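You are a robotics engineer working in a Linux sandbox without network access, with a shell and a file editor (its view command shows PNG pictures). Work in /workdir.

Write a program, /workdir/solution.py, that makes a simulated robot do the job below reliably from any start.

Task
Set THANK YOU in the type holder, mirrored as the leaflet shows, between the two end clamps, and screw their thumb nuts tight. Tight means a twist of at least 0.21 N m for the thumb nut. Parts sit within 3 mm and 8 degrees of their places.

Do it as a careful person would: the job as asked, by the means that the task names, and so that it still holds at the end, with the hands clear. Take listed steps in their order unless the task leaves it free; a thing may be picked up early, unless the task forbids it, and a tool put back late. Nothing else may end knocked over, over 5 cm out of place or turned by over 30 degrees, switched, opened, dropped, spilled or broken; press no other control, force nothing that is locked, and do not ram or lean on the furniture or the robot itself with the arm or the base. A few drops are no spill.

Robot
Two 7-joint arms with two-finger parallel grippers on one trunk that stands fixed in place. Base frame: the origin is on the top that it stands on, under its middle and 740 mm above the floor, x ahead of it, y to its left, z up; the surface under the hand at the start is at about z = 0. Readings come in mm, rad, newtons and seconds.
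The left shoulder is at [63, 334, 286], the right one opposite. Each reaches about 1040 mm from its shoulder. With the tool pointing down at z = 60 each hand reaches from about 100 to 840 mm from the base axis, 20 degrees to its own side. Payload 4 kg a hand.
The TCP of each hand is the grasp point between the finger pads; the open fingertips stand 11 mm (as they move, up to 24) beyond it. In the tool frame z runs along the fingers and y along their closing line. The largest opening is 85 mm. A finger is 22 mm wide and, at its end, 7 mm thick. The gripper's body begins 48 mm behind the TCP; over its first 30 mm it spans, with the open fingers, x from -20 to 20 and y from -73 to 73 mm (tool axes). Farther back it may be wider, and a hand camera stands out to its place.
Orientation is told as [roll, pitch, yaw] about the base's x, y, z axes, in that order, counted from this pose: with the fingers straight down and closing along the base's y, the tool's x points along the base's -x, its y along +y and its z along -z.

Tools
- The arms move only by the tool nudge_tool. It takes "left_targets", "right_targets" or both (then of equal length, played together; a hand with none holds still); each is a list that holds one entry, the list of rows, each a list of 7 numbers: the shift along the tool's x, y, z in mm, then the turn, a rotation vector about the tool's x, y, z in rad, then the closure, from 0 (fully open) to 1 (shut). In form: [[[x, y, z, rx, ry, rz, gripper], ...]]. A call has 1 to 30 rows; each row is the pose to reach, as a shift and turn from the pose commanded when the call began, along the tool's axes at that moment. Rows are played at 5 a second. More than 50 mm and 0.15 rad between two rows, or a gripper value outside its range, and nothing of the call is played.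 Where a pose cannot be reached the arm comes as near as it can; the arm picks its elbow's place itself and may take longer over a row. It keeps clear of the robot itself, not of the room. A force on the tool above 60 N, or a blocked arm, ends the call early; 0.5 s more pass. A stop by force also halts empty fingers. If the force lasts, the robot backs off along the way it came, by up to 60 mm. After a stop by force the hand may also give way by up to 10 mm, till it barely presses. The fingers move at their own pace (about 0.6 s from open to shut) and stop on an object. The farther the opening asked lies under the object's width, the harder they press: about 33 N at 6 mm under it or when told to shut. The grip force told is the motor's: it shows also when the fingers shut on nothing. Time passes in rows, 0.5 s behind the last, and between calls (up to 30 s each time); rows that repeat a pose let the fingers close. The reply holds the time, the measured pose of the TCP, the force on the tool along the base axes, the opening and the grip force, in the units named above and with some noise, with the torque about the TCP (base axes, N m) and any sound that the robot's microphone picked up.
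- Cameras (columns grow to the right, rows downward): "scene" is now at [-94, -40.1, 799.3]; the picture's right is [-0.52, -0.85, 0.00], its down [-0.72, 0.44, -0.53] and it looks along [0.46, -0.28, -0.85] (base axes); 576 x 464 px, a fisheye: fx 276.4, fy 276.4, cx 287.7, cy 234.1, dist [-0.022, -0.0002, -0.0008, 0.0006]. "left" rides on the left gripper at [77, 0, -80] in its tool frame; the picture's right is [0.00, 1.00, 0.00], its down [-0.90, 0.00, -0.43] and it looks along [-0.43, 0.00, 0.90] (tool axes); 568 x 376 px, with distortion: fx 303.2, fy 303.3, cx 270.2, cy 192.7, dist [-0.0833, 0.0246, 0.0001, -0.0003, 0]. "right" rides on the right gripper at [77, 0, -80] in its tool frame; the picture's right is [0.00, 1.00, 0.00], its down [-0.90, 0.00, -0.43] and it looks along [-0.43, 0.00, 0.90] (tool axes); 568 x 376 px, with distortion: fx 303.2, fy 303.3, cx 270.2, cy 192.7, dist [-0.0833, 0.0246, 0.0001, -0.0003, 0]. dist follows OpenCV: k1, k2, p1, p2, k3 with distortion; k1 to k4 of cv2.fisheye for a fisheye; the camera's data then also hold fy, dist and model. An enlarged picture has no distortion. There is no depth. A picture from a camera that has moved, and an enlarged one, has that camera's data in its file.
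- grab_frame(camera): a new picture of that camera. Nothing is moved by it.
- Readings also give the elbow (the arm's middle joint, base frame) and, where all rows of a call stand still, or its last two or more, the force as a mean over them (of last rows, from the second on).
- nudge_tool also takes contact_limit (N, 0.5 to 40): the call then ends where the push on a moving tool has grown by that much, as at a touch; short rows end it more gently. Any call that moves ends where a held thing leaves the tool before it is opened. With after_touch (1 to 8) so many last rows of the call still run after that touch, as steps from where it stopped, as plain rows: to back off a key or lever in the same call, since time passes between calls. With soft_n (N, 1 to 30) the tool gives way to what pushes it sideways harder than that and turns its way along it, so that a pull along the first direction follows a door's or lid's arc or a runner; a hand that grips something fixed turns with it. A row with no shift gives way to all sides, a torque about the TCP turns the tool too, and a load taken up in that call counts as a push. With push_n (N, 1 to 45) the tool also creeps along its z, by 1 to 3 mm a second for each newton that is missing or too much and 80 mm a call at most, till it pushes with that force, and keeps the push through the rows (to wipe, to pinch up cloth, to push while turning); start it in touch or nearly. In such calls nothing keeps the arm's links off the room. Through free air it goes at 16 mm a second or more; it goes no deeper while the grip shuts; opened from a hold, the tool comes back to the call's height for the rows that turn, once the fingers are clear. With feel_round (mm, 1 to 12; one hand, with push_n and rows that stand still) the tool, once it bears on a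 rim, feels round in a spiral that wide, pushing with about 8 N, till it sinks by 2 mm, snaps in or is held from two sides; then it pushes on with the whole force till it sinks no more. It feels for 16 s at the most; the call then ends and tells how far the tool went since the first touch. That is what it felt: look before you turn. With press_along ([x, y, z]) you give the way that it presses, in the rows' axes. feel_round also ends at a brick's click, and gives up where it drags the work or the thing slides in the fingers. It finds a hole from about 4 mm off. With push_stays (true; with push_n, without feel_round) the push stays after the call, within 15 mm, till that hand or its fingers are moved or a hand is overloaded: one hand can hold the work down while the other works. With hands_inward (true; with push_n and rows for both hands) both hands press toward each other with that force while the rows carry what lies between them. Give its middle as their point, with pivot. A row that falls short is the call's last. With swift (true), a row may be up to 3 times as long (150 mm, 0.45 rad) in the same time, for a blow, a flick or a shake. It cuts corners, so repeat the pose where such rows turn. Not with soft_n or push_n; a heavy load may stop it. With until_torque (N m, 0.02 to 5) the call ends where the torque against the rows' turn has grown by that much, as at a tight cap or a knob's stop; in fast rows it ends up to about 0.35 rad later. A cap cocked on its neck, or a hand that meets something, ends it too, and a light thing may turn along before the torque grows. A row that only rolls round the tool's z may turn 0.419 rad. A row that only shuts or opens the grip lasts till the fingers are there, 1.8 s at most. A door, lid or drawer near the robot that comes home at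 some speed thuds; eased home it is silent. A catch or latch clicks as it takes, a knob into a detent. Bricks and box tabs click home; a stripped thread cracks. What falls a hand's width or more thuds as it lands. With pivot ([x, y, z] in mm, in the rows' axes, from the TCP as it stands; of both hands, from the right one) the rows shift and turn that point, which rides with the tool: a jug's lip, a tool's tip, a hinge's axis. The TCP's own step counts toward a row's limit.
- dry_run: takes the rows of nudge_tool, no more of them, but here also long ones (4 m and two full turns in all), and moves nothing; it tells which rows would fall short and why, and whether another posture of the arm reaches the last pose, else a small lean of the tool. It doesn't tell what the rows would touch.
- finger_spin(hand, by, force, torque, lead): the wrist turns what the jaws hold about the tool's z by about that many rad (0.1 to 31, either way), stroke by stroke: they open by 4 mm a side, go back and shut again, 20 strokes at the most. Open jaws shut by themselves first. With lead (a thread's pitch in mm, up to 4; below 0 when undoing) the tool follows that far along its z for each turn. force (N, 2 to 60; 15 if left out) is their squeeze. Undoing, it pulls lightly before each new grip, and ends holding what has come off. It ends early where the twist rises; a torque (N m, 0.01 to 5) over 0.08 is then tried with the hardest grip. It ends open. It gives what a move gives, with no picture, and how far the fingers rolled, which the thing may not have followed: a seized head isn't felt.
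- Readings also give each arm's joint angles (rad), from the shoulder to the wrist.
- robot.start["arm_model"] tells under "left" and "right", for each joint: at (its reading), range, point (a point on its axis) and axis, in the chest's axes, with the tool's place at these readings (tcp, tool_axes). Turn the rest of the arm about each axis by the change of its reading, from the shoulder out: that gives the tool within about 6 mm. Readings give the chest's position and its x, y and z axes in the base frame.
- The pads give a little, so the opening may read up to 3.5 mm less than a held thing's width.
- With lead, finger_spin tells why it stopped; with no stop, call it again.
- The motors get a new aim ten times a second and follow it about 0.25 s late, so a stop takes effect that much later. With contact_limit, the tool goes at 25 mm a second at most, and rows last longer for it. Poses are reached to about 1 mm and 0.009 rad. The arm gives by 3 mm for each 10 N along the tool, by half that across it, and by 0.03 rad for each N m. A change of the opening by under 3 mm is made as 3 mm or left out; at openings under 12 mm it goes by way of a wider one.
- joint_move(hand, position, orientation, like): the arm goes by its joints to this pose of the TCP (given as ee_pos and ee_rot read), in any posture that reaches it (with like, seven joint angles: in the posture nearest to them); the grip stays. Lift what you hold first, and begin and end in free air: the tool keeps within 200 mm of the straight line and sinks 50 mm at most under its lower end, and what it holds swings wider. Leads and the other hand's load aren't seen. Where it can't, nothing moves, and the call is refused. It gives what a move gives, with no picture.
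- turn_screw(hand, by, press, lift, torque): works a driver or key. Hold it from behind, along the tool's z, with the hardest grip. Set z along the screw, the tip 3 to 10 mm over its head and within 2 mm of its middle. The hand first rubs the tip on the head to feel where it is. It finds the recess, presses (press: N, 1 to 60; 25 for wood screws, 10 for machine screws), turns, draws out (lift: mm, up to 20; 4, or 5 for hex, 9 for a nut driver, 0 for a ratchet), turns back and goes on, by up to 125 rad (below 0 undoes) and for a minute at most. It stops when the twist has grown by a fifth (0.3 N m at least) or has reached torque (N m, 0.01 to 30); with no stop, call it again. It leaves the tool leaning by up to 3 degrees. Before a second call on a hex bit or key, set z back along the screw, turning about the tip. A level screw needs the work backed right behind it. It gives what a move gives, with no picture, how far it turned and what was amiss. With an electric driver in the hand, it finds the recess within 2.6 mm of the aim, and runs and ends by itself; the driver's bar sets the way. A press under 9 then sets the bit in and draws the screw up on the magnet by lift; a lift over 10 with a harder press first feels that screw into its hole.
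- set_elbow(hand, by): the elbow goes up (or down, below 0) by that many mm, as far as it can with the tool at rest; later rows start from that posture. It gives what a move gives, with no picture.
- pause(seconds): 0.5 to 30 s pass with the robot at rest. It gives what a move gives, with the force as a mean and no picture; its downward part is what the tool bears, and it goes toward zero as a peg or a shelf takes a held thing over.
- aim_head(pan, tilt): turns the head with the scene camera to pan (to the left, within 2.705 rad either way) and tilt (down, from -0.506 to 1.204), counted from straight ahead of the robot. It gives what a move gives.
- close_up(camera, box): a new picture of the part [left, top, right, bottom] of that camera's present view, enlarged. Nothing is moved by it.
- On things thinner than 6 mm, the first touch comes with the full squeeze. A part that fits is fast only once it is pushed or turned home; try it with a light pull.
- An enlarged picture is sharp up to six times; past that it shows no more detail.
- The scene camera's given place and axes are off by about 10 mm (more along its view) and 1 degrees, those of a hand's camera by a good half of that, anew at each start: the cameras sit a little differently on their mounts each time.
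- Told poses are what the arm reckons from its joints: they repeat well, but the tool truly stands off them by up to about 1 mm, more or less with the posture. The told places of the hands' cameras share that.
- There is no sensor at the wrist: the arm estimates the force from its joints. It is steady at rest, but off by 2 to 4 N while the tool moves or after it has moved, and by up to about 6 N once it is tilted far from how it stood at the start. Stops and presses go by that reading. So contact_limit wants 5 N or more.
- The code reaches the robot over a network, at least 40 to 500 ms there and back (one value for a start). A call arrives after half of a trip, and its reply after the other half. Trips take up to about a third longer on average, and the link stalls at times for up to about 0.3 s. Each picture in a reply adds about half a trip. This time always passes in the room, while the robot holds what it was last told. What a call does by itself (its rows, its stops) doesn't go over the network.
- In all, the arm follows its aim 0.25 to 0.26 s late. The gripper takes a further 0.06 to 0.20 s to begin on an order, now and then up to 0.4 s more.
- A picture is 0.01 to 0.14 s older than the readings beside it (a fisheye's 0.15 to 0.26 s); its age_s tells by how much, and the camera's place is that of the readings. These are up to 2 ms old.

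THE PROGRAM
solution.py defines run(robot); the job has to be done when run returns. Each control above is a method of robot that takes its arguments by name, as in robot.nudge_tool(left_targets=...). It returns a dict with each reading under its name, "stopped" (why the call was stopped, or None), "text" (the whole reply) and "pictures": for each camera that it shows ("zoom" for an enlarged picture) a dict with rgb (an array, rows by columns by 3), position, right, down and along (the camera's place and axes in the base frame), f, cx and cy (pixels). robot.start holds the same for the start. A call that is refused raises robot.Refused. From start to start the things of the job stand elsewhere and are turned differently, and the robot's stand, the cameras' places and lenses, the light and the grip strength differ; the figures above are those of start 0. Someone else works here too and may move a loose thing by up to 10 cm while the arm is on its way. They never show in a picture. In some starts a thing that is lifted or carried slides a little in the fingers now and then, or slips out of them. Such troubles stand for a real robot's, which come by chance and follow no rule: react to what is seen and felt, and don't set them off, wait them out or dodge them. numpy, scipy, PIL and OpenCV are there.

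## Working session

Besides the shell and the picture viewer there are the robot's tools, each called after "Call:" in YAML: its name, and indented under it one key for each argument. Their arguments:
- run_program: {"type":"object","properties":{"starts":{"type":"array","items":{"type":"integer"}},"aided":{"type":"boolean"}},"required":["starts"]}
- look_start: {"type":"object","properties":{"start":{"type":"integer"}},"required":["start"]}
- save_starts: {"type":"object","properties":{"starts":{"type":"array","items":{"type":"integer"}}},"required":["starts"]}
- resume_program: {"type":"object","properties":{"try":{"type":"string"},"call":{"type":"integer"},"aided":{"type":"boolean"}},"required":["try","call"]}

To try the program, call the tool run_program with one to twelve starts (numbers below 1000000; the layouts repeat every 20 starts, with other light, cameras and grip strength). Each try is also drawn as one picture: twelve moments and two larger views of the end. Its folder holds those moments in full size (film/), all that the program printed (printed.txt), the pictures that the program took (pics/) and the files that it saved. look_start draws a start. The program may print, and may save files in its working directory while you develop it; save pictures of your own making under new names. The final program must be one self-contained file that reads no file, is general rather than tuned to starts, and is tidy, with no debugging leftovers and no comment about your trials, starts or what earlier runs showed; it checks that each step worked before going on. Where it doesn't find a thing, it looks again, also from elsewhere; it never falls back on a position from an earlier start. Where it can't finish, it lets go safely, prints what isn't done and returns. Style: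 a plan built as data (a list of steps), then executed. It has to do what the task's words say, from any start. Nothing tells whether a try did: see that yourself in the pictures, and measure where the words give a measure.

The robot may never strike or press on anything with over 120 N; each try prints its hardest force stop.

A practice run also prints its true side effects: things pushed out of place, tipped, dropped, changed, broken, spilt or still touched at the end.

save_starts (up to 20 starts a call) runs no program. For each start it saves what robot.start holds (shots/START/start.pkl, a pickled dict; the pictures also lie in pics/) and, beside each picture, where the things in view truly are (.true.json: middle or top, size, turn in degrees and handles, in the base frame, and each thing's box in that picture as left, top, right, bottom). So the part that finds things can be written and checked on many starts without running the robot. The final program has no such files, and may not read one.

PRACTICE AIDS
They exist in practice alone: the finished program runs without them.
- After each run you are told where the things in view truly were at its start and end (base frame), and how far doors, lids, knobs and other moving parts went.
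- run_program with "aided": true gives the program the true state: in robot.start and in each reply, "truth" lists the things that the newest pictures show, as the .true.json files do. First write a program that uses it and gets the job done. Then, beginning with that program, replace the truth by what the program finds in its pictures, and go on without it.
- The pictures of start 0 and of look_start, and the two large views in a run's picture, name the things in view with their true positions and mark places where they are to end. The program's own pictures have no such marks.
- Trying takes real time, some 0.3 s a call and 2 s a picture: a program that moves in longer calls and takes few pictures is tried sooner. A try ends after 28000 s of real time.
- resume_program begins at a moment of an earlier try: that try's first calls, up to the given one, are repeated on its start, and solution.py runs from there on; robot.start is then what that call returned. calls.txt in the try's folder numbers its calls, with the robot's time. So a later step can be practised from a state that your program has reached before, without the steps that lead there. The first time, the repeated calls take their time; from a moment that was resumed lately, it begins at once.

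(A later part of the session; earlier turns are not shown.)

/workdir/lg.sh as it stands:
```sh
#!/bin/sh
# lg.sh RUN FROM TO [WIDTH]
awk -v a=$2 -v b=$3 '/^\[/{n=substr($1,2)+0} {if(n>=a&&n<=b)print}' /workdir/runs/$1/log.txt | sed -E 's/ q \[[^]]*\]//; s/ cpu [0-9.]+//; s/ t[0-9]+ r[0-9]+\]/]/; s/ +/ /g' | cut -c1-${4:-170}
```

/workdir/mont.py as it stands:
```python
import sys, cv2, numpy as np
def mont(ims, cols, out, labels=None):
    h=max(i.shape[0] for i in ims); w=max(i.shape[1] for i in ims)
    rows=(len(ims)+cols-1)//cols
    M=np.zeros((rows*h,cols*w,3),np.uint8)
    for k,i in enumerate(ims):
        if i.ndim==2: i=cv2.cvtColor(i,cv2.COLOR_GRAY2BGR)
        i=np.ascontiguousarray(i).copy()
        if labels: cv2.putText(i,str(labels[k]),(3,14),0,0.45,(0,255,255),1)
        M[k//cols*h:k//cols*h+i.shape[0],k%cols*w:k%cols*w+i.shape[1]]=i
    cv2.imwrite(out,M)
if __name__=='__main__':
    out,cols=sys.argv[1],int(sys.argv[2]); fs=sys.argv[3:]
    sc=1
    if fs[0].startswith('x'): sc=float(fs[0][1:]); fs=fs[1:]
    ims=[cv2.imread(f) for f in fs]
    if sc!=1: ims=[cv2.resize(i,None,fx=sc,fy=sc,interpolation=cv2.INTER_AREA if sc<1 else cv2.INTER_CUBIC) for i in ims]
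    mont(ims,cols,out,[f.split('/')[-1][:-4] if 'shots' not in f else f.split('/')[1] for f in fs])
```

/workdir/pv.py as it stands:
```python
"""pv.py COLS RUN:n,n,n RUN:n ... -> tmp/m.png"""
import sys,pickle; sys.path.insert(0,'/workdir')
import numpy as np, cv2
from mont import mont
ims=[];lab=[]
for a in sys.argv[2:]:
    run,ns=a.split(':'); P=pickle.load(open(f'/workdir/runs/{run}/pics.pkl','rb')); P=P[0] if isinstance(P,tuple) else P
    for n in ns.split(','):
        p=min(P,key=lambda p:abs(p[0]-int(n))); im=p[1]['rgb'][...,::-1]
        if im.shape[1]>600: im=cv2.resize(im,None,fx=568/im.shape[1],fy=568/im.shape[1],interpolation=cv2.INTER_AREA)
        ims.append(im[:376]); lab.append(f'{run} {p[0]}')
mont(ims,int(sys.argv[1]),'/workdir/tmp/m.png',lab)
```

Call:
run_program:
  starts: [40,41,42,43,44,45,46,47,48,49,50,51]

```text
start 40: the program ran to its end; ended at 952 s after 333 calls; force stops 0; side effects: none; picture: runs/020_start40/film.png
truly, at the start (base frame, mm): letter t block middle [427.0, -95.0, 14.0], turned -58.0 degrees; letter h block middle [298.0, -328.0, 14.0], turned -151.0 degrees; letter a block middle [525.0, -255.0, 14.0], turned -43.0 degrees; letter n block middle [388.0, -63.0, 14.0], turned -153.0 degrees; letter k block middle [476.0, -165.0, 14.0], turned 167.0 degrees; heart block middle [133.0, -184.0, 14.0], turned -84.0 degrees; letter y block middle [378.0, -347.0, 14.0], turned 139.0 degrees; letter o block middle [253.0, 26.0, 14.0], turned 22.0 degrees; letter u block middle [634.0, -362.0, 14.0], turned 137.0 degrees; heart block middle [92.0, -43.0, 14.0], turned -113.0 degrees; end clamp middle [59.0, 102.0, 5.0], turned 118.0 degrees; end clamp middle [582.0, -515.0, 5.0], turned 55.0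 degrees; thumb nut middle [164.0, 72.0, 7.0], turned 103.0 degrees; thumb nut middle [774.0, -341.0, 7.0], turned 119.0 degrees; leaflet middle [496.0, 35.0, 133.0], turned -45.0 degrees
truly, at the end (base frame, mm): letter t block middle [424.0, -209.0, 26.0], turned -45.0 degrees; letter h block middle [407.0, -192.0, 26.0], turned 135.0 degrees; letter a block middle [390.0, -175.0, 26.0], turned -45.0 degrees; letter n block middle [373.0, -158.0, 26.0], turned 135.0 degrees; letter k block middle [356.0, -141.0, 26.0], turned -45.0 degrees; heart block middle [316.0, -181.0, 26.0], turned -45.0 degrees; letter y block middle [367.0, -232.0, 26.0], turned -45.0 degrees; letter o block middle [350.0, -215.0, 26.0], turned -44.0 degrees; letter u block middle [333.0, -198.0, 26.0], turned -44.0 degrees; heart block middle [384.0, -250.0, 26.0], turned -45.0 degrees; end clamp middle [308.0, -131.0, 17.0], turned 135.0 degrees; end clamp middle [434.0, -258.0, 17.0], turned -45.0 degrees; thumb nut middle [300.0, -124.0, 29.0], turned 102.0 degrees; thumb nut middle [441.0, -266.0, 29.0], turned 145.0 degrees; leaflet middle [496.0, 35.0, 133.0], turned -45.0 degrees
77 SLIP right [589.1, -504.6, 92.4]
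77 Setback: the right arm did not get through: stopped in row 2 (right hand): the held thing left the t
end 333 951.3

start 41: the program ran to its end; ended at 903 s after 328 calls; force stops 0; side effects: none; picture: runs/020_start41/film.png
truly, at the start (base frame, mm): letter t block middle [558.0, -511.0, 14.0], turned -43.0 degrees; letter h block middle [414.0, 126.0, 14.0], turned 176.0 degrees; letter a block middle [231.0, -298.0, 14.0], turned 164.0 degrees; letter n block middle [403.0, 22.0, 14.0], turned 49.0 degrees; letter k block middle [170.0, -256.0, 14.0], turned 129.0 degrees; heart block middle [511.0, 297.0, 14.0], turned 58.0 degrees; letter y block middle [371.0, -354.0, 14.0], turned 92.0 degrees; letter o block middle [146.0, -52.0, 14.0], turned -169.0 degrees; letter u block middle [222.0, -238.0, 14.0], turned 91.0 degrees; heart block middle [238.0, 42.0, 14.0], turned 96.0 degrees; end clamp middle [296.0, 266.0, 5.0], turned 114.0 degrees; end clamp middle [286.0, -493.0, 5.0], turned -74.0 degrees; thumb nut middle [441.0, 216.0, 7.0], turned -88.0 degrees; thumb nut middle [400.0, -523.0, 7.0], turned -26.0 degrees; leaflet middle [560.0, -77.0, 133.0], turned -88.0 degrees
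truly, at the end (base frame, mm): letter t block middle [353.0, -198.0, 26.0], turned -90.0 degrees; letter h block middle [353.0, -174.0, 26.0], turned -90.0 degrees; letter a block middle [353.0, -150.0, 26.0], turned -90.0 degrees; letter n block middle [353.0, -126.0, 26.0], turned 90.0 degrees; letter k block middle [352.0, -102.0, 26.0], turned -90.0 degrees; heart block middle [295.0, -198.0, 26.0], turned -90.0 degrees; letter y block middle [295.0, -174.0, 26.0], turned -90.0 degrees; letter o block middle [296.0, -150.0, 26.0], turned -90.0 degrees; letter u block middle [295.0, -126.0, 26.0], turned -90.0 degrees; heart block middle [296.0, -102.0, 26.0], turned -90.0 degrees; end clamp middle [323.0, -61.0, 17.0], turned 90.0 degrees; end clamp middle [324.0, -240.0, 17.0], turned -90.0 degrees; thumb nut middle [324.0, -50.0, 29.0], turned -39.0 degrees; thumb nut middle [324.0, -250.0, 29.0], turned -35.0 degrees
173 SLIP right [480.6, -415.9, 164.7]
173 Setback: the right arm was stopped on its way: stopped in row 4 (right hand): the held thing left th
end 328 903.2

start 42: the program ran to its end; ended at 912 s after 356 calls; force stops 0; side effects: none; picture: runs/020_start42/film.png
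truly, at the start (base frame, mm): letter t block middle [178.0, -289.0, 14.0], turned -98.0 degrees; letter h block middle [423.0, -158.0, 14.0], turned -21.0 degrees; letter a block middle [195.0, -233.0, 14.0], turned -44.0 degrees; letter n block middle [172.0, -52.0, 14.0], turned -134.0 degrees; letter k block middle [114.0, -251.0, 14.0], turned -172.0 degrees; letter y block middle [417.0, -296.0, 14.0], turned 150.0 degrees; letter o block middle [497.0, 82.0, 14.0], turned -78.0 degrees; letter u block middle [330.0, -494.0, 14.0], turned 137.0 degrees; heart block middle [427.0, 108.0, 14.0], turned 33.0 degrees; end clamp middle [239.0, 266.0, 5.0], turned 54.0 degrees; end clamp middle [237.0, -493.0, 5.0], turned -53.0 degrees; thumb nut middle [363.0, 99.0, 7.0], turned 157.0 degrees; thumb nut middle [518.0, -484.0, 7.0], turned -109.0 degrees; leaflet middle [566.0, -181.0, 133.0], turned -90.0 degrees
truly, at the end (base frame, mm): letter t block middle [352.0, -198.0, 26.0], turned -90.0 degrees; letter h block middle [352.0, -173.0, 26.0], turned 90.0 degrees; letter a block middle [352.0, -149.0, 26.0], turned -90.0 degrees; letter n block middle [353.0, -125.0, 26.0], turned -90.0 degrees; letter k block middle [353.0, -101.0, 26.0], turned -90.0 degrees; heart block middle [295.0, -198.0, 26.0], turned -90.0 degrees; letter y block middle [295.0, -174.0, 26.0], turned -90.0 degrees; letter o block middle [296.0, -149.0, 26.0], turned -90.0 degrees; letter u block middle [295.0, -125.0, 26.0], turned -90.0 degrees; heart block middle [295.0, -101.0, 26.0], turned -90.0 degrees; end clamp middle [323.0, -60.0, 17.0], turned 90.0 degrees; end clamp middle [324.0, -240.0, 17.0], turned -90.0 degrees; thumb nut middle [324.0, -50.0, 29.0], turned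 170.0 degrees; thumb nut middle [324.0, -250.0, 29.0], turned -75.0 degrees
end 356 911.6

start 43: the program ran to its end; ended at 944 s after 584 calls; force stops 0; side effects: none; picture: runs/020_start43/film.png
truly, at the start (base frame, mm): letter t block middle [347.0, -140.0, 14.0], turned 12.0 degrees; letter h block middle [272.0, 457.0, 14.0], turned -172.0 degrees; letter a block middle [236.0, -167.0, 14.0], turned -31.0 degrees; letter n block middle [169.0, 346.0, 14.0], turned -40.0 degrees; letter k block middle [216.0, 153.0, 14.0], turned -61.0 degrees; heart block middle [402.0, 698.0, 14.0], turned 5.0 degrees; letter y block middle [445.0, 267.0, 14.0], turned -23.0 degrees; letter u block middle [442.0, 6.0, 14.0], turned 130.0 degrees; heart block middle [337.0, 463.0, 14.0], turned 160.0 degrees; end clamp middle [301.0, -6.0, 5.0], turned -66.0 degrees; thumb nut middle [446.0, 540.0, 7.0], turned 73.0 degrees; thumb nut middle [423.0, -119.0, 7.0], turned 56.0 degrees; leaflet middle [592.0, 268.0, 133.0], turned -88.0 degrees
truly, at the end (base frame, mm): letter t block middle [352.0, 202.0, 26.0], turned -90.0 degrees; letter h block middle [353.0, 227.0, 26.0], turned -90.0 degrees; letter a block middle [353.0, 251.0, 26.0], turned -90.0 degrees; letter n block middle [352.0, 275.0, 26.0], turned -90.0 degrees; letter k block middle [353.0, 299.0, 26.0], turned -90.0 degrees; heart block middle [296.0, 202.0, 26.0], turned -91.0 degrees; letter y block middle [296.0, 227.0, 26.0], turned -90.0 degrees; letter o block middle [296.0, 251.0, 26.0], turned -90.0 degrees; letter u block middle [296.0, 275.0, 26.0], turned -90.0 degrees; heart block middle [296.0, 299.0, 26.0], turned -90.0 degrees; end clamp middle [325.0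, 340.0, 17.0], turned 90.0 degrees; end clamp middle [324.0, 160.0, 17.0], turned -90.0 degrees; thumb nut middle [446.0, 540.0, 7.0], turned 73.0 degrees; thumb nut middle [423.0, -119.0, 7.0], turned 56.0 degrees
580 Giving up: all attempts to screw the nut at x -100, y 0 have failed.
end 584 943.5

start 44: the program ran to its end; ended at 951 s after 341 calls; force stops 0; side effects: none; picture: runs/020_start44/film.png
truly, at the start (base frame, mm): letter t block middle [514.0, -547.0, 14.0], turned -102.0 degrees; letter h block middle [512.0, -189.0, 14.0], turned -141.0 degrees; letter a block middle [601.0, -404.0, 14.0], turned -21.0 degrees; letter n block middle [483.0, -396.0, 14.0], turned -82.0 degrees; letter k block middle [304.0, -385.0, 14.0], turned -59.0 degrees; heart block middle [224.0, -123.0, 14.0], turned 58.0 degrees; letter y block middle [402.0, -500.0, 14.0], turned -91.0 degrees; letter o block middle [345.0, -71.0, 14.0], turned -13.0 degrees; letter u block middle [569.0, -318.0, 14.0], turned 134.0 degrees; heart block middle [152.0, -139.0, 14.0], turned 171.0 degrees; end clamp middle [210.0, 7.0, 5.0], turned 132.0 degrees; end clamp middle [641.0, -526.0, 5.0], turned -35.0 degrees; thumb nut middle [271.0, 144.0, 7.0], turned -156.0 degrees; thumb nut middle [801.0, -410.0, 7.0], turned -23.0 degrees; leaflet middle [596.0, -41.0, 133.0], turned -45.0 degrees
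truly, at the end (base frame, mm): letter t block middle [460.0, -245.0, 26.0], turned -45.0 degrees; letter h block middle [442.0, -227.0, 26.0], turned 136.0 degrees; letter a block middle [425.0, -210.0, 26.0], turned -44.0 degrees; letter n block middle [408.0, -193.0, 26.0], turned -45.0 degrees; letter k block middle [392.0, -176.0, 26.0], turned -45.0 degrees; heart block middle [351.0, -216.0, 26.0], turned -45.0 degrees; letter y block middle [403.0, -268.0, 26.0], turned -45.0 degrees; letter o block middle [386.0, -250.0, 26.0], turned -45.0 degrees; letter u block middle [369.0, -233.0, 26.0], turned -45.0 degrees; heart block middle [421.0, -285.0, 26.0], turned -44.0 degrees; end clamp middle [342.0, -167.0, 17.0], turned 135.0 degrees; end clamp middle [469.0, -294.0, 17.0], turned -45.0 degrees; thumb nut middle [335.0, -160.0, 29.0], turned -175.0 degrees; thumb nut middle [477.0, -301.0, 29.0], turned 2.0 degrees; leaflet middle [596.0, -41.0, 133.0], turned -45.0 degrees
end 341 951.0

start 45: the program ran to its end; ended at 870 s after 308 calls; force stops 0; side effects: none; picture: runs/020_start45/film.png
truly, at the start (base frame, mm): letter t block middle [308.0, -265.0, 14.0], turned -82.0 degrees; letter h block middle [703.0, 309.0, 14.0], turned 53.0 degrees; letter a block middle [289.0, -55.0, 14.0], turned -20.0 degrees; letter n block middle [540.0, 201.0, 14.0], turned 40.0 degrees; letter k block middle [170.0, 85.0, 14.0], turned 61.0 degrees; heart block middle [479.0, 145.0, 14.0], turned -74.0 degrees; letter y block middle [11.0, 171.0, 14.0], turned -144.0 degrees; letter o block middle [572.0, 248.0, 14.0], turned 54.0 degrees; letter u block middle [321.0, 1.0, 14.0], turned 28.0 degrees; heart block middle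 [393.0, 332.0, 14.0], turned -26.0 degrees; end clamp middle [502.0, 438.0, 5.0], turned 127.0 degrees; end clamp middle [92.0, -95.0, 5.0], turned -108.0 degrees; thumb nut middle [688.0, 398.0, 7.0], turned 155.0 degrees; thumb nut middle [184.0, -40.0, 7.0], turned 169.0 degrees; leaflet middle [525.0, -30.0, 133.0], turned -135.0 degrees
truly, at the end (base frame, mm): letter t block middle [322.0, 106.0, 26.0], turned -135.0 degrees; letter h block middle [339.0, 123.0, 26.0], turned 45.0 degrees; letter a block middle [356.0, 141.0, 26.0], turned -135.0 degrees; letter n block middle [373.0, 157.0, 26.0], turned 45.0 degrees; letter k block middle [390.0, 174.0, 26.0], turned -135.0 degrees; heart block middle [350.0, 215.0, 26.0], turned -135.0 degrees; letter y block middle [298.0, 163.0, 26.0], turned -135.0 degrees; letter o block middle [315.0, 180.0, 26.0], turned 45.0 degrees; letter u block middle [332.0, 197.0, 26.0], turned -135.0 degrees; heart block middle [281.0, 146.0, 26.0], turned -135.0 degrees; end clamp middle [399.0, 224.0, 17.0], turned 44.0 degrees; end clamp middle [272.0, 97.0, 17.0], turned -135.0 degrees; thumb nut middle [406.0, 231.0, 29.0], turned 110.0 degrees; thumb nut middle [264.0, 89.0, 29.0], turned 159.0 degrees; leaflet middle [525.0, -30.0, 133.0], turned -135.0 degrees
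end 308 870.0

start 46: the program ran to its end; ended at 944 s after 379 calls; force stops 0; side effects: none; picture: runs/020_start46/film.png
truly, at the start (base frame, mm): letter t block middle [394.0, -374.0, 14.0], turned 144.0 degrees; letter h block middle [25.0, -254.0, 14.0], turned -155.0 degrees; letter a block middle [386.0, -59.0, 14.0], turned 1.0 degrees; letter n block middle [485.0, -139.0, 14.0], turned 66.0 degrees; letter k block middle [245.0, -325.0, 14.0], turned -121.0 degrees; heart block middle [105.0, 150.0, 14.0], turned 161.0 degrees; letter y block middle [471.0, -345.0, 14.0], turned -24.0 degrees; letter o block middle [127.0, -100.0, 14.0], turned -144.0 degrees; letter u block middle [681.0, -345.0, 14.0], turned -133.0 degrees; heart block middle [253.0, 84.0, 14.0], turned 157.0 degrees; end clamp middle [144.0, 33.0, 5.0], turned 124.0 degrees; end clamp middle [557.0, -514.0, 5.0], turned -74.0 degrees; thumb nut middle [145.0, 241.0, 7.0], turned 153.0 degrees; thumb nut middle [559.0, -360.0, 7.0], turned 176.0 degrees; leaflet middle [543.0, 16.0, 133.0], turned -47.0 degrees
truly, at the end (base frame, mm): letter t block middle [390.0, -174.0, 26.0], turned -45.0 degrees; letter h block middle [372.0, -156.0, 26.0], turned 135.0 degrees; letter a block middle [355.0, -139.0, 26.0], turned -45.0 degrees; letter n block middle [338.0, -123.0, 26.0], turned 135.0 degrees; letter k block middle [321.0, -105.0, 26.0], turned -45.0 degrees; heart block middle [349.0, -214.0, 26.0], turned -45.0 degrees; letter y block middle [332.0, -197.0, 26.0], turned -45.0 degrees; letter o block middle [315.0, -180.0, 26.0], turned -44.0 degrees; letter u block middle [297.0, -163.0, 26.0], turned -44.0 degrees; heart block middle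 [281.0, -145.0, 26.0], turned -44.0 degrees; end clamp middle [399.0, -223.0, 17.0], turned -45.0 degrees; end clamp middle [272.0, -97.0, 17.0], turned 135.0 degrees; thumb nut middle [406.0, -231.0, 29.0], turned -176.0 degrees; thumb nut middle [264.0, -89.0, 29.0], turned 154.0 degrees; leaflet middle [543.0, 16.0, 133.0], turned -47.0 degrees
end 379 943.6

start 47: the program ran to its end; ended at 918 s after 326 calls; force stops 0; side effects: none; picture: runs/020_start47/film.png
truly, at the start (base frame, mm): letter t block middle [299.0, 378.0, 14.0], turned 25.0 degrees; letter h block middle [366.0, 353.0, 14.0], turned -88.0 degrees; letter a block middle [236.0, 62.0, 14.0], turned 113.0 degrees; letter n block middle [374.0, 505.0, 14.0], turned -43.0 degrees; letter k block middle [499.0, 191.0, 14.0], turned -154.0 degrees; heart block middle [610.0, 423.0, 14.0], turned 124.0 degrees; letter y block middle [109.0, -102.0, 14.0], turned 18.0 degrees; letter o block middle [542.0, 367.0, 14.0], turned 29.0 degrees; letter u block middle [97.0, 194.0, 14.0], turned 124.0 degrees; heart block middle [801.0, 275.0, 14.0], turned 85.0 degrees; end clamp middle [581.0, 620.0, 5.0], turned 49.0 degrees; end clamp middle [164.0, 10.0, 5.0], turned 57.0 degrees; thumb nut middle [663.0, 376.0, 7.0], turned 3.0 degrees; thumb nut middle [311.0, -111.0, 7.0], turned -159.0 degrees; leaflet middle [556.0, 27.0, 133.0], turned -140.0 degrees
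truly, at the end (base frame, mm): letter t block middle [393.0, 177.0, 26.0], turned -135.0 degrees; letter h block middle [410.0, 195.0, 26.0], turned -135.0 degrees; letter a block middle [427.0, 212.0, 26.0], turned -135.0 degrees; letter n block middle [444.0, 229.0, 26.0], turned -135.0 degrees; letter k block middle [461.0, 246.0, 26.0], turned -135.0 degrees; heart block middle [420.0, 285.0, 26.0], turned -135.0 degrees; letter y block middle [369.0, 234.0, 26.0], turned -135.0 degrees; letter o block middle [386.0, 251.0, 26.0], turned 45.0 degrees; letter u block middle [403.0, 268.0, 26.0], turned -135.0 degrees; heart block middle [351.0, 216.0, 26.0], turned -135.0 degrees; end clamp middle [343.0, 167.0, 17.0], turned -135.0 degrees; end clamp middle [469.0, 295.0, 17.0], turned 45.0 degrees; thumb nut middle [477.0, 301.0, 29.0], turned -15.0 degrees; thumb nut middle [335.0, 160.0, 29.0], turned -34.0 degrees; leaflet middle [556.0, 27.0, 133.0], turned -140.0 degrees
150 SLIP left [355.1, 440.0, 91.8]
150 Setback: the left arm was stopped on its way: stopped in row 4 (left hand): the held thing left the 
259 SLIP left [554.8, 355.2, 93.4]
259 Setback: the left arm was stopped on its way: stopped in row 6 (left hand): the held thing left the 
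end 326 918.0

start 48: the program ran to its end; ended at 243 s after 178 calls; force stops 0; side effects: none; picture: runs/020_start48/film.png
truly, at the start (base frame, mm): letter t block middle [539.0, -185.0, 14.0], turned 21.0 degrees; letter h block middle [111.0, 25.0, 14.0], turned -154.0 degrees; letter a block middle [184.0, -216.0, 14.0], turned 74.0 degrees; letter n block middle [111.0, -67.0, 14.0], turned 133.0 degrees; letter k block middle [269.0, -383.0, 14.0], turned -23.0 degrees; heart block middle [216.0, 153.0, 14.0], turned 8.0 degrees; letter y block middle [624.0, -385.0, 14.0], turned 123.0 degrees; letter o block middle [83.0, -156.0, 14.0], turned -11.0 degrees; letter u block middle [516.0, -240.0, 14.0], turned 15.0 degrees; heart block middle [271.0, 62.0, 14.0], turned 117.0 degrees; end clamp middle [-40.0, 102.0, 5.0], turned 120.0 degrees; end clamp middle [490.0, -364.0, 5.0], turned -9.0 degrees; thumb nut middle [-1.0, 249.0, 7.0], turned -99.0 degrees; thumb nut middle [450.0, -227.0, 7.0], turned 41.0 degrees; leaflet middle [454.0, 101.0, 133.0], turned -45.0 degrees
truly, at the end (base frame, mm): letter t block middle [539.0, -185.0, 14.0], turned 21.0 degrees; letter h block middle [111.0, 25.0, 14.0], turned -154.0 degrees; letter a block middle [184.0, -216.0, 14.0], turned 74.0 degrees; letter n block middle [111.0, -67.0, 14.0], turned 133.0 degrees; letter k block middle [269.0, -383.0, 14.0], turned -23.0 degrees; heart block middle [216.0, 153.0, 14.0], turned 8.0 degrees; letter y block middle [624.0, -385.0, 14.0], turned 123.0 degrees; letter o block middle [83.0, -156.0, 14.0], turned -11.0 degrees; letter u block middle [516.0, -240.0, 14.0], turned 15.0 degrees; heart block middle [271.0, 62.0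, 14.0], turned 117.0 degrees; end clamp middle [-40.0, 102.0, 5.0], turned 120.0 degrees; end clamp middle [524.0, -376.0, 28.0], turned -175.0 degrees; thumb nut middle [-1.0, 249.0, 7.0], turned -99.0 degrees; thumb nut middle [450.0, -227.0, 7.0], turned 41.0 degrees; leaflet middle [454.0, 101.0, 133.0], turned -45.0 degrees
61 SLIP right [499.3, -364.5, 92.6]
61 Setback: the right arm did not get through: stopped in row 2 (right hand): the held thing left the t
176 Giving up: all attempts to hang the clamp at x -100, y 0 have failed.
end 178 242.5

start 49: the program ran to its end; ended at 1030 s after 433 calls; force stops 0; side effects: none; picture: runs/020_start49/film.png
truly, at the start (base frame, mm): letter t block middle [254.0, -360.0, 14.0], turned 171.0 degrees; letter h block middle [120.0, -92.0, 14.0], turned -13.0 degrees; letter a block middle [496.0, -322.0, 14.0], turned 96.0 degrees; letter n block middle [271.0, 222.0, 14.0], turned -119.0 degrees; letter k block middle [296.0, -405.0, 14.0], turned 126.0 degrees; heart block middle [163.0, -288.0, 14.0], turned -49.0 degrees; letter y block middle [412.0, -170.0, 14.0], turned -69.0 degrees; letter o block middle [209.0, -79.0, 14.0], turned -140.0 degrees; letter u block middle [473.0, -616.0, 14.0], turned -141.0 degrees; heart block middle [262.0, -59.0, 14.0], turned 69.0 degrees; end clamp middle [68.0, 86.0, 5.0], turned 22.0 degrees; end clamp middle [434.0, -492.0, 5.0], turned -24.0 degrees; thumb nut middle [281.0, 96.0, 7.0], turned 156.0 degrees; thumb nut middle [734.0, -337.0, 7.0], turned 74.0 degrees; leaflet middle [526.0, -84.0, 133.0], turned -47.0 degrees
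truly, at the end (base frame, mm): letter t block middle [389.0, -243.0, 26.0], turned -45.0 degrees; letter h block middle [371.0, -227.0, 26.0], turned -45.0 degrees; letter a block middle [355.0, -209.0, 26.0], turned -45.0 degrees; letter n block middle [338.0, -192.0, 26.0], turned -44.0 degrees; letter k block middle [321.0, -175.0, 26.0], turned -44.0 degrees; heart block middle [348.0, -284.0, 26.0], turned -45.0 degrees; letter y block middle [331.0, -266.0, 26.0], turned -45.0 degrees; letter o block middle [314.0, -250.0, 26.0], turned 135.0 degrees; letter u block middle [297.0, -233.0, 26.0], turned -45.0 degrees; heart block middle [280.0, -216.0, 26.0], turned -45.0 degrees; end clamp middle [399.0, -294.0, 17.0], turned -45.0 degrees; end clamp middle [271.0, -167.0, 17.0], turned 135.0 degrees; thumb nut middle [264.0, -160.0, 29.0], turned 136.0 degrees; thumb nut middle [406.0, -301.0, 29.0], turned 54.0 degrees; leaflet middle [526.0, -84.0, 133.0], turned -47.0 degrees
122 Setback: the K does not sit in the fingers as it should.
313 Setback: the left arm cannot go the way that was planned.
end 433 1030.3

start 50: the program ran to its end; ended at 973 s after 316 calls; force stops 0; side effects: none; picture: runs/020_start50/film.png
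truly, at the start (base frame, mm): letter t block middle [463.0, -491.0, 14.0], turned -99.0 degrees; letter h block middle [246.0, 69.0, 14.0], turned 5.0 degrees; letter a block middle [424.0, -429.0, 14.0], turned 4.0 degrees; letter n block middle [218.0, -123.0, 14.0], turned -106.0 degrees; letter k block middle [508.0, -190.0, 14.0], turned 129.0 degrees; heart block middle [242.0, -34.0, 14.0], turned 59.0 degrees; letter y block middle [796.0, -335.0, 14.0], turned -64.0 degrees; letter o block middle [325.0, -315.0, 14.0], turned -24.0 degrees; letter u block middle [668.0, -424.0, 14.0], turned 136.0 degrees; heart block middle [437.0, -129.0, 14.0], turned 44.0 degrees; end clamp middle [93.0, -105.0, 5.0], turned 164.0 degrees; end clamp middle [721.0, -511.0, 5.0], turned -69.0 degrees; thumb nut middle [147.0, 118.0, 7.0], turned -35.0 degrees; thumb nut middle [594.0, -479.0, 7.0], turned 8.0 degrees; leaflet middle [581.0, -54.0, 133.0], turned -49.0 degrees
truly, at the end (base frame, mm): letter t block middle [460.0, -244.0, 26.0], turned -45.0 degrees; letter h block middle [442.0, -227.0, 26.0], turned -45.0 degrees; letter a block middle [426.0, -210.0, 26.0], turned -45.0 degrees; letter n block middle [409.0, -193.0, 26.0], turned -45.0 degrees; letter k block middle [391.0, -175.0, 26.0], turned -44.0 degrees; heart block middle [420.0, -285.0, 26.0], turned -44.0 degrees; letter y block middle [402.0, -267.0, 26.0], turned -45.0 degrees; letter o block middle [385.0, -250.0, 26.0], turned -45.0 degrees; letter u block middle [368.0, -233.0, 26.0], turned -45.0 degrees; heart block middle [351.0, -216.0, 26.0], turned -45.0 degrees; end clamp middle [342.0, -167.0, 17.0], turned 135.0 degrees; end clamp middle [469.0, -294.0, 17.0], turned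 -45.0 degrees; thumb nut middle [477.0, -301.0, 29.0], turned 35.0 degrees; thumb nut middle [335.0, -160.0, 29.0], turned 60.0 degrees; leaflet middle [581.0, -54.0, 133.0], turned -49.0 degrees
310 Giving up: the nut does not come tight.
end 316 972.7

start 51: the program ran to its end; ended at 1073 s after 393 calls; force stops 0; side effects: none; picture: runs/020_start51/film.png
truly, at the start (base frame, mm): letter t block middle [167.0, -293.0, 14.0], turned -58.0 degrees; letter h block middle [381.0, -17.0, 14.0], turned 107.0 degrees; letter a block middle [306.0, -512.0, 14.0], turned 108.0 degrees; letter n block middle [247.0, -29.0, 14.0], turned -179.0 degrees; letter k block middle [160.0, -345.0, 14.0], turned -66.0 degrees; heart block middle [211.0, -137.0, 14.0], turned -157.0 degrees; letter y block middle [562.0, -479.0, 14.0], turned 58.0 degrees; letter o block middle [408.0, -97.0, 14.0], turned 54.0 degrees; letter u block middle [248.0, -539.0, 14.0], turned -30.0 degrees; heart block middle [415.0, -236.0, 14.0], turned 99.0 degrees; end clamp middle [154.0, 59.0, 5.0], turned 94.0 degrees; end clamp middle [387.0, -593.0, 5.0], turned 80.0 degrees; thumb nut middle [487.0, 104.0, 7.0], turned -61.0 degrees; thumb nut middle [443.0, -679.0, 7.0], turned -112.0 degrees; leaflet middle [559.0, -227.0, 133.0], turned -94.0 degrees
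truly, at the end (base frame, mm): letter t block middle [353.0, -298.0, 26.0], turned -90.0 degrees; letter h block middle [352.0, -274.0, 26.0], turned 90.0 degrees; letter a block middle [352.0, -250.0, 26.0], turned -90.0 degrees; letter n block middle [352.0, -225.0, 26.0], turned 90.0 degrees; letter k block middle [352.0, -201.0, 26.0], turned -90.0 degrees; heart block middle [296.0, -201.0, 26.0], turned -90.0 degrees; letter y block middle [296.0, -274.0, 26.0], turned -90.0 degrees; letter o block middle [296.0, -249.0, 26.0], turned 90.0 degrees; letter u block middle [295.0, -225.0, 26.0], turned -90.0 degrees; heart block middle [296.0, -299.0, 26.0], turned -89.0 degrees; end clamp middle [324.0, -340.0, 17.0], turned -90.0 degrees; end clamp middle [324.0, -160.0, 17.0], turned 90.0 degrees; thumb nut middle [324.0, -150.0, 29.0], turned -106.0 degrees; thumb nut middle [324.0, -350.0, 29.0], turned -46.0 degrees
72 Setback: the fingers did not get hold of the clamp.
114 Setback: the fingers did not get hold of the K.
end 393 1073.2
```

```bash
cd /workdir; echo ==43; grep -n "Done" runs/020_start43/log.txt | tail -1; ./lg.sh 020_start43 296 345 170 | grep -v "nudge" | head -40; echo ==50; grep -h "^\[.*finge" runs/020_start50/log.txt | sed -E 's/ q \[[^]]*\]//' | cut -c1-420
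```

```text
==43
362:Done: set the heart at x 48, y -28.
[298] set_e r 0 {'by': 300} [193.5, 250.2, 92.0] [-0.002, 0.0, 0.203] F [-0.1, -1.4, -0.4] w 42.0 2.0 ['right hand out of reach, approached as far as the arm can: row 1']
[299] notice Y[193, 251, 9] | T Y heart nut nut unseen 96
[299] fit share 0.99 n 96 d [0.86 0. 0.02 0. 0.07 1.53] at [193.45 250.73 -0.12 0.18]
[305] fit share 0.91 n 91 d [-0.06 -0.46 0.18 -0.05 -0.21 -0.08] at [295.04 226.23 55.08 -1.57]
[306] lower ((3, 35), (3, 13.0), (3, 13.0), (3, -2.5)) -> -0.4 part [ 2.36 0.08 -0.38 -0.11 -0.13 0.07]
[307] fit share 0.76 n 79 d [ 0.48 -0.03 -0. -0. -0.01 -0.04] at [295.67 223.57 12. -1.57]
[308] lower ((0, 0),) -> 0.0 part [ 0.6 0.2 0.04 -0.06 -0.15 0.03]
[311] fit share 0.88 n 93 d [-0.36 -0. -0.01 0. -0.06 0.09] at [295.67 226.45 11.95 -1.57]
Done: set the Y at x 24, y -28.
[311] plan set the heart at x 48, y -28: left final pick [403.12 697.13 36.88 3.3 0. ] put [296.26 202.12 48.76 1.57 0. ]
[314] notice heart[404, 699, 9] | T heart nut nut unseen 92
[314] fit share 0.95 n 58 d [-0.8 -0.08 -0. 0. 0.02 -3.53] at [403.41 698.42 0.07 0.09]
[324] fit share 0.92 n 58 d [-1.44 0.64 0.62 0.08 -0.2 -0.08] at [296.67 203.84 54.81 -1.57]
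[325] lower ((3, 35), (3, 13.0), (0.0, 13.0), (0.0, -2.5)) -> 0.2 part [-0.44 0.03 0.17 -0.15 -0.02 -0.01]
[326] fit share 0.73 n 53 d [-0.53 0.36 -0. 0. 0.03 0.3 ] at [296.72 203.19 12. -1.57]
[327] lower ((0, 0),) -> 0.4 part [-0.33 0.38 0.35 0.01 0.15 -0.23]
[330] fit share 0.75 n 60 d [-0.2 0.13 -0.01 -0. 0.04 -1.16] at [296.46 202.32 11.95 -1.59]
Done: set the heart at x 48, y -28.
[330] plan screw the nut at x -100, y 0: left final pick [443.5 539.09 27.18 3.14 0. ] put [324.79 350.2 48.99 3.93 0. ]
[333] notice | T nut unseen 92
[333] SEARCH nut 2
[336] notice | T nut unseen 90
[336] blobs 0 []
[343] notice nut[441, 535, -90] | T nut nut unseen 86
[343] notice nut[441, 535, -90] | T nut nut unseen 86
[343] notice | T nut nut unseen 86
[343] notice nut[441, 536, -90] | T nut nut unseen 86
[343] notice nut[422, -115, -90] | T nut nut unseen 86
[343] notice nut[421, -115, -90] | T nut nut unseen 86
[343] blobs 0 []
[343] blobs 1 [[651.0, 397.0]]
[343] blobs 0 []
[343] blobs 1 [[651.0, 397.0]]
[343] blobs 0 []
[343] blobs 0 []
[343] plan screw the nut at x -100, y 0: left final pick [441. 535.59 27.18 3.14 0. ] put [324.79 350.2 48.99 3.93 0. ]
==50
[288 t493 r1050] finge r 0 {'by': 31, 'lead': 1.25, 'torque': 0.35} [334.6, -159.7, 53.6] [0.005, -0.007, -0.33] F [-0.6, -0.5, 0.7] w 43.7 125.9 ['fingers rolled: 17.279', 'strokes: 6']
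[289 t564 r1201] finge r 0 {'by': 31, 'lead': 1.25, 'torque': 0.35} [334.7, -159.6, 51.8] [-0.004, -0.011, -0.335] F [-0.8, 0.7, 2.1] w 42.6 151.2 ['fingers rolled: 15.708', 'strokes: 6']
[290 t631 r1342] finge r 0 {'by': 31, 'lead': 1.25, 'torque': 0.35} [334.2, -159.3, 51.9] [0.0, -0.014, -0.515] F [0.5, 0.0, 0.9] w 42.6 141.6 ['fingers rolled: 12.566', 'strokes: 6']
[291 t690 r1461] finge r 0 {'by': 31, 'lead': 1.25, 'torque': 0.35} [334.8, -159.2, 52.3] [-0.009, 0.004, 0.998] F [0.4, 0.2, 1.6] w 42.9 118.8 ['fingers rolled: 4.171', 'strokes: 7', 'stopped: the twist at the wrist rose to the torque asked for']
[305 t773 r1623] finge r 0 {'by': 31, 'lead': 1.25, 'torque': 0.35} [476.3, -300.6, 54.3] [0.002, -0.011, -0.611] F [-1.0, 1.0, 1.7] w 43.7 121.0 ['fingers rolled: 17.104', 'strokes: 6']
[306 t845 r1782] finge r 0 {'by': 31, 'lead': 1.25, 'torque': 0.35} [476.3, -300.6, 52.6] [-0.012, -0.012, -0.623] F [0.0, 0.3, 1.2] w 43.7 158.3 ['fingers rolled: 15.708', 'strokes: 6']
[307 t911 r1933] finge r 0 {'by': 31, 'lead': 1.25, 'torque': 0.35} [477.4, -302.5, 55.4] [-0.005, -0.019, -0.969] F [0.5, 0.6, 0.9] w 42.6 151.8 ['fingers rolled: 12.566', 'strokes: 6']
[308 t960 r2025] finge r 0 {'by': 31, 'lead': 1.25, 'torque': 0.35} [478.7, -298.8, 60.0] [0.016, 0.023, 2.648] F [0.9, 0.5, 1.6] w 0.0 91.9 ['fingers rolled: 3.456', 'strokes: 4', 'stopped: the grip shut on nothing']
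[309 t962 r2031] finge r 0 {'by': 31, 'lead': 1.25, 'torque': 0.35} [478.7, -298.8, 60.0] [0.016, 0.023, 2.648] F [1.0, 0.4, 1.6] w 0.0 5.7 ['fingers rolled: 0.0', 'strokes: 0', 'stopped: the jaws are shut, and hold nothing']
[310 t964 r2036] finge r 0 {'by': 31, 'lead': 1.25, 'torque': 0.35} [478.7, -298.8, 60.0] [0.016, 0.023, 2.648] F [1.0, 0.5, 1.7] w 0.0 4.9 ['fingers rolled: 0.0', 'strokes: 0', 'stopped: the jaws are shut, and hold nothing']
```

```bash
cd /workdir && ./lg.sh 020_start48 54 100 190 | cut -c1-190
```

```text
[54] nudge r 5 [301.4, -122.8, 220.0] [-0.002, 0.0, 2.358] F [-2.8, -1.5, 0.6] w 85.0 2.6 
[55] fit share 0.99 n 152 d [ 5.32 1.75 7.71 0.4 -0.04 0.2 ] at [270.9 -91.11 7.71 -0.78]
[55] calibrate mount [ 3.34 2.23 8.96 -0.29 -0.01 0.15] holder [263.16 -87.99 -0. -44.89] err 0.13
[55] calibrate mount [ 3.35 2.24 8.98 -0.28 -0.01 0.15] holder [263.18 -88. 0. -44.89] err 0.13
[55] calibrate mount [ 3.33 10.29 -7.37 -0.48 -0.31 -0.11] holder [263.18 -88. 0. -44.89] err 0.09
[55] find_leaflet [ 0. 174. 0. -0.03] 0.73
[55] find_wall [ 0. 400. 0. -0.] 0.27
[55] notice N[106, -67, -45] O[78, -157, -9] nut[-6, 252, -45] H[107, 25, 27] clamp[-49, 113, 117] | H N O clamp nut unseen 345
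[55] notice heart[268, 64, 117] heart[214, 156, 9] | H N O clamp heart heart nut unseen 345
[55] notice A[179, -216, 72] heart[268, 64, 117] H[107, 26, 27] O[77, -157, -9] N[106, -67, -45] K[264, -386, -27] nut[446, -227, -45] | A H K N O clamp heart heart nut nut unseen 345
[55] notice heart[267, 64, 117] heart[214, 155, 9] T[537, -186, 18] U[514, -241, 18] | A H K N O T U clamp heart heart nut nut unseen 345
[55] notice Y[622, -386, 126] U[513, -240, 18] clamp[496, -366, -9] | A H K N O T U Y clamp clamp heart heart nut nut unseen 345
[55] notice Y[622, -385, 126] | A H K N O T U Y clamp clamp heart heart nut nut unseen 345
[55] notice heart[271, 61, 117] N[114, -66, -45] O[87, -153, -18] A[186, -213, 72] nut[446, -222, -45] | A H K N O T U Y clamp clamp heart heart nut nut unseen 345
[55] notice heart[219, 151, 9] A[188, -214, 72] H[115, 24, 27] | A H K N O T U Y clamp clamp heart heart nut nut unseen 345
[55] notice heart[268, 64, 117] T[536, -182, 18] N[109, -66, -45] | A H K N O T U Y clamp clamp heart heart nut nut unseen 345
[55] notice | A H K N O T U Y clamp clamp heart heart nut nut unseen 345
[55] plan hang the clamp at x -100, y 0: right final pick [ 495.64 -366.17 26. 2.99 -0. ] put [192.34 -17.44 38.16 5.5 0. ]
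[57] nudge r 9 [495.8, -366.2, 91.5] [0.002, -0.003, 2.988] F [-3.8, -2.0, 0.7] w 36.4 4.2 
[58] notice clamp[502, -365, -9] nut[451, -228, -45] | A H K N O T U Y clamp clamp heart heart nut nut unseen 332
[58] fit share 0.90 n 110 d [-2.45 0.38 -0.05 -0.06 -0.12 -0.48] at [ 499.64 -364.69 -0.18 -0.16]
[59] nudge r 18 {'contact_limit': 14} [500.1, -365.3, 26.1] [0.002, -0.003, 2.978] F [-3.7, -1.0, 0.4] w 36.4 6.6 
[60] nudge r 1 [500.1, -365.4, 26.0] [0.002, -0.003, 2.978] F [-3.6, -1.5, 0.5] w 25.9 2.8 
[61] nudge r 2 [499.3, -364.5, 92.6] [0.0, 0.003, 2.978] F [-0.4, -1.0, -0.4] w 0.0 2.5 ['stopped in row 2 (right hand): the held thing left the tool; the commanded pose is now the measured 
Setback: the right arm did not get through: stopped in row 2 (right hand): the held thing left the tool; the commanded pose is now the measured one.
[62] nudge r 1 [499.3, -364.5, 92.5] [0.0, 0.002, 2.978] F [-0.5, -1.0, -0.4] w 36.0 1.2 
[62] SEARCH clamp 2
[64] nudge r 4 [565.8, -365.1, 220.3] [0.0, 0.0, 3.136] F [-2.8, -0.9, -0.4] w 36.0 1.7 
[65] notice U[516, -238, 18] Y[625, -383, 126] T[539, -185, 18] K[269, -382, -27] nut[453, -228, -45] clamp[492, -380, -171] | A H K N O T U Y clamp clamp heart heart nut nut unseen 304
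[65] blobs 0 []
[65] plan hang the clamp at x -100, y 0: right final pick [ 492.13 -379.62 25.99 3.3 -0. ] put [192.34 -17.44 38.16 2.36 -0. ]
[67] nudge r 4 [492.2, -380.2, 92.2] [0.0, -0.004, -2.981] F [-2.1, -0.6, 0.1] w 36.0 1.7 
[68] notice | A H K N O T U Y clamp heart heart nut nut unseen 301
[68] SEARCH clamp 2
[70] nudge r 4 [557.8, -379.2, 220.5] [0.0, -0.004, -3.136] F [-3.1, 0.1, 0.0] w 36.0 3.1 
[71] notice Y[625, -383, 126] U[516, -238, 18] T[539, -185, 18] K[269, -382, -18] nut[453, -228, -45] clamp[492, -380, -171] | A H K N O T U Y clamp clamp heart heart nut nut unseen 298
[71] blobs 0 []
[71] plan hang the clamp at x -100, y 0: right final pick [ 492.13 -379.62 25.99 3.3 -0. ] put [192.34 -17.44 38.16 2.36 -0. ]
[73] nudge r 4 [492.0, -380.0, 91.7] [0.002, 0.004, -2.987] F [-3.4, -1.2, 1.5] w 36.0 1.6 
[74] notice | A H K N O T U Y clamp heart heart nut nut unseen 298
[74] SEARCH clamp 2
[76] nudge r 4 [558.7, -379.1, 219.5] [0.0, 0.003, -3.138] F [-5.0, -1.2, -0.7] w 36.0 1.6 
[77] notice U[517, -239, 18] T[539, -185, 18] Y[625, -383, 126] K[270, -383, -27] nut[453, -228, -45] clamp[491, -379, -171] | A H K N O T U Y clamp clamp heart heart nut nut unseen 300
[77] blobs 0 []
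[77] plan hang the clamp at x -100, y 0: right final pick [ 491.42 -378.91 25.99 3.3 -0. ] put [192.34 -17.44 38.16 2.36 -0. ]
[79] nudge r 4 [491.2, -378.6, 92.2] [0.0, 0.005, -2.986] F [-3.0, -0.5, 1.0] w 36.0 1.4 
[80] notice | A H K N O T U Y clamp heart heart nut nut unseen 299
[80] SEARCH clamp 2
[82] nudge r 4 [557.9, -379.3, 220.2] [0.0, -0.004, -3.138] F [-4.0, -1.0, -0.6] w 36.0 1.5 
[83] notice Y[625, -383, 126] U[516, -238, 18] T[539, -185, 18] nut[453, -228, -45] clamp[492, -380, -171] | A H K N O T U Y clamp clamp heart heart nut nut unseen 297
[83] blobs 0 []
[83] plan hang the clamp at x -100, y 0: right final pick [ 492.13 -379.62 25.99 3.3 -0. ] put [192.34 -17.44 38.16 2.36 -0. ]
[85] nudge r 4 [492.2, -378.9, 91.8] [0.0, 0.005, -2.983] F [-4.4, -1.6, 0.3] w 36.0 1.7 
[86] notice | A H K N O T U Y clamp heart heart nut nut unseen 297
[86] SEARCH clamp 2
[88] nudge r 4 [559.0, -379.4, 219.8] [0.0, -0.002, 3.142] F [-3.7, -0.4, -0.3] w 36.0 1.6 
[89] notice U[516, -240, 18] T[539, -185, 18] Y[623, -383, 126] nut[453, -228, -45] clamp[491, -379, -171] | A H K N O T U Y clamp clamp heart heart nut nut unseen 297
[89] blobs 0 []
[89] plan hang the clamp at x -100, y 0: right final pick [ 491.42 -378.91 25.99 3.3 -0. ] put [192.34 -17.44 38.16 2.36 -0. ]
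[91] nudge r 4 [491.3, -378.8, 91.8] [0.001, 0.002, -2.983] F [-2.9, -1.9, -1.3] w 36.0 1.5 
[92] notice | A H K N O T U Y clamp heart heart nut nut unseen 297
[92] SEARCH clamp 2
[94] nudge r 4 [558.2, -378.6, 220.2] [0.0, -0.003, -3.142] F [-1.9, -2.3, -1.2] w 36.0 1.4 
[95] notice Y[624, -384, 126] T[539, -185, 18] U[516, -238, 18] nut[453, -228, -45] clamp[492, -380, -171] | A H K N O T U Y clamp clamp heart heart nut nut unseen 297
[95] blobs 0 []
[95] plan hang the clamp at x -100, y 0: right final pick [ 492.13 -379.62 25.99 3.3 -0. ] put [192.34 -17.44 38.16 2.36 -0. ]
[97] nudge r 4 [492.3, -380.2, 92.1] [0.001, 0.003, -2.985] F [-3.6, 0.0, 0.6] w 36.0 1.2 
[98] notice | A H K N O T U Y clamp heart heart nut nut unseen 297
[98] SEARCH clamp 2
[100] nudge r 4 [559.1, -378.9, 220.3] [-0.002, -0.003, -3.141] F [-1.1, -0.5, -0.6] w 36.0 1.4 
```

```bash
cd /workdir && python3 pv.py 3 020_start48:58,65,68 020_start43:333,336,346; ./lg.sh 020_start43 330 362 150 | grep -v "343\]" | head -30
```

```text
[330] fit share 0.75 n 60 d [-0.2 0.13 -0.01 -0. 0.04 -1.16] at [296.46 202.32 11.95 -1.59]
Done: set the heart at x 48, y -28.
[330] plan screw the nut at x -100, y 0: left final pick [443.5 539.09 27.18 3.14 0. ] put [324.79 350.2 48.99 3.93 0. ]
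[332] nudge l 12 [443.9, 537.8, 91.1] [0.002, 0.0, -3.14] F [-2.1, -2.1, 0.5] w 38.9 5.2 
[333] notice | T nut unseen 92
[333] SEARCH nut 2
[335] nudge l 4 [510.1, 539.6, 218.5] [0.002, 0.0, -3.14] F [-1.7, -3.8, 0.1] w 38.9 2.9 
[336] notice | T nut unseen 90
[336] blobs 0 []
[345] nudge l 4 [440.2, 535.5, 90.9] [0.002, 0.002, -3.14] F [0.0, -2.7, 0.0] w 38.9 1.9 
[346] notice | T nut unseen 85
[346] SEARCH nut 2
[348] nudge l 4 [507.3, 535.3, 219.6] [0.0, 0.0, -3.14] F [-0.6, -2.2, 0.6] w 38.9 2.0 
[349] notice | T nut unseen 90
[349] blobs 0 []
[356] notice nut[441, 535, -90] | T nut nut unseen 87
[356] notice nut[441, 535, -90] | T nut nut unseen 87
[356] notice | T nut nut unseen 87
[356] notice nut[441, 536, -90] | T nut nut unseen 87
[356] notice nut[420, -113, -90] | T nut nut unseen 87
[356] notice nut[421, -113, -90] | T nut nut unseen 87
[356] blobs 0 []
[356] blobs 1 [[651.0, 397.0]]
[356] blobs 0 []
[356] blobs 1 [[651.0, 397.0]]
[356] blobs 0 []
[356] blobs 0 []
[356] plan screw the nut at x -100, y 0: left final pick [441. 535.59 27.18 3.14 0. ] put [324.79 350.2 48.99 3.93 0. ]
[358] nudge l 4 [440.7, 535.7, 91.1] [0.002, 0.002, -3.14] F [-1.2, -2.1, -0.4] w 38.9 2.0 
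[359] notice | T nut unseen 87
```

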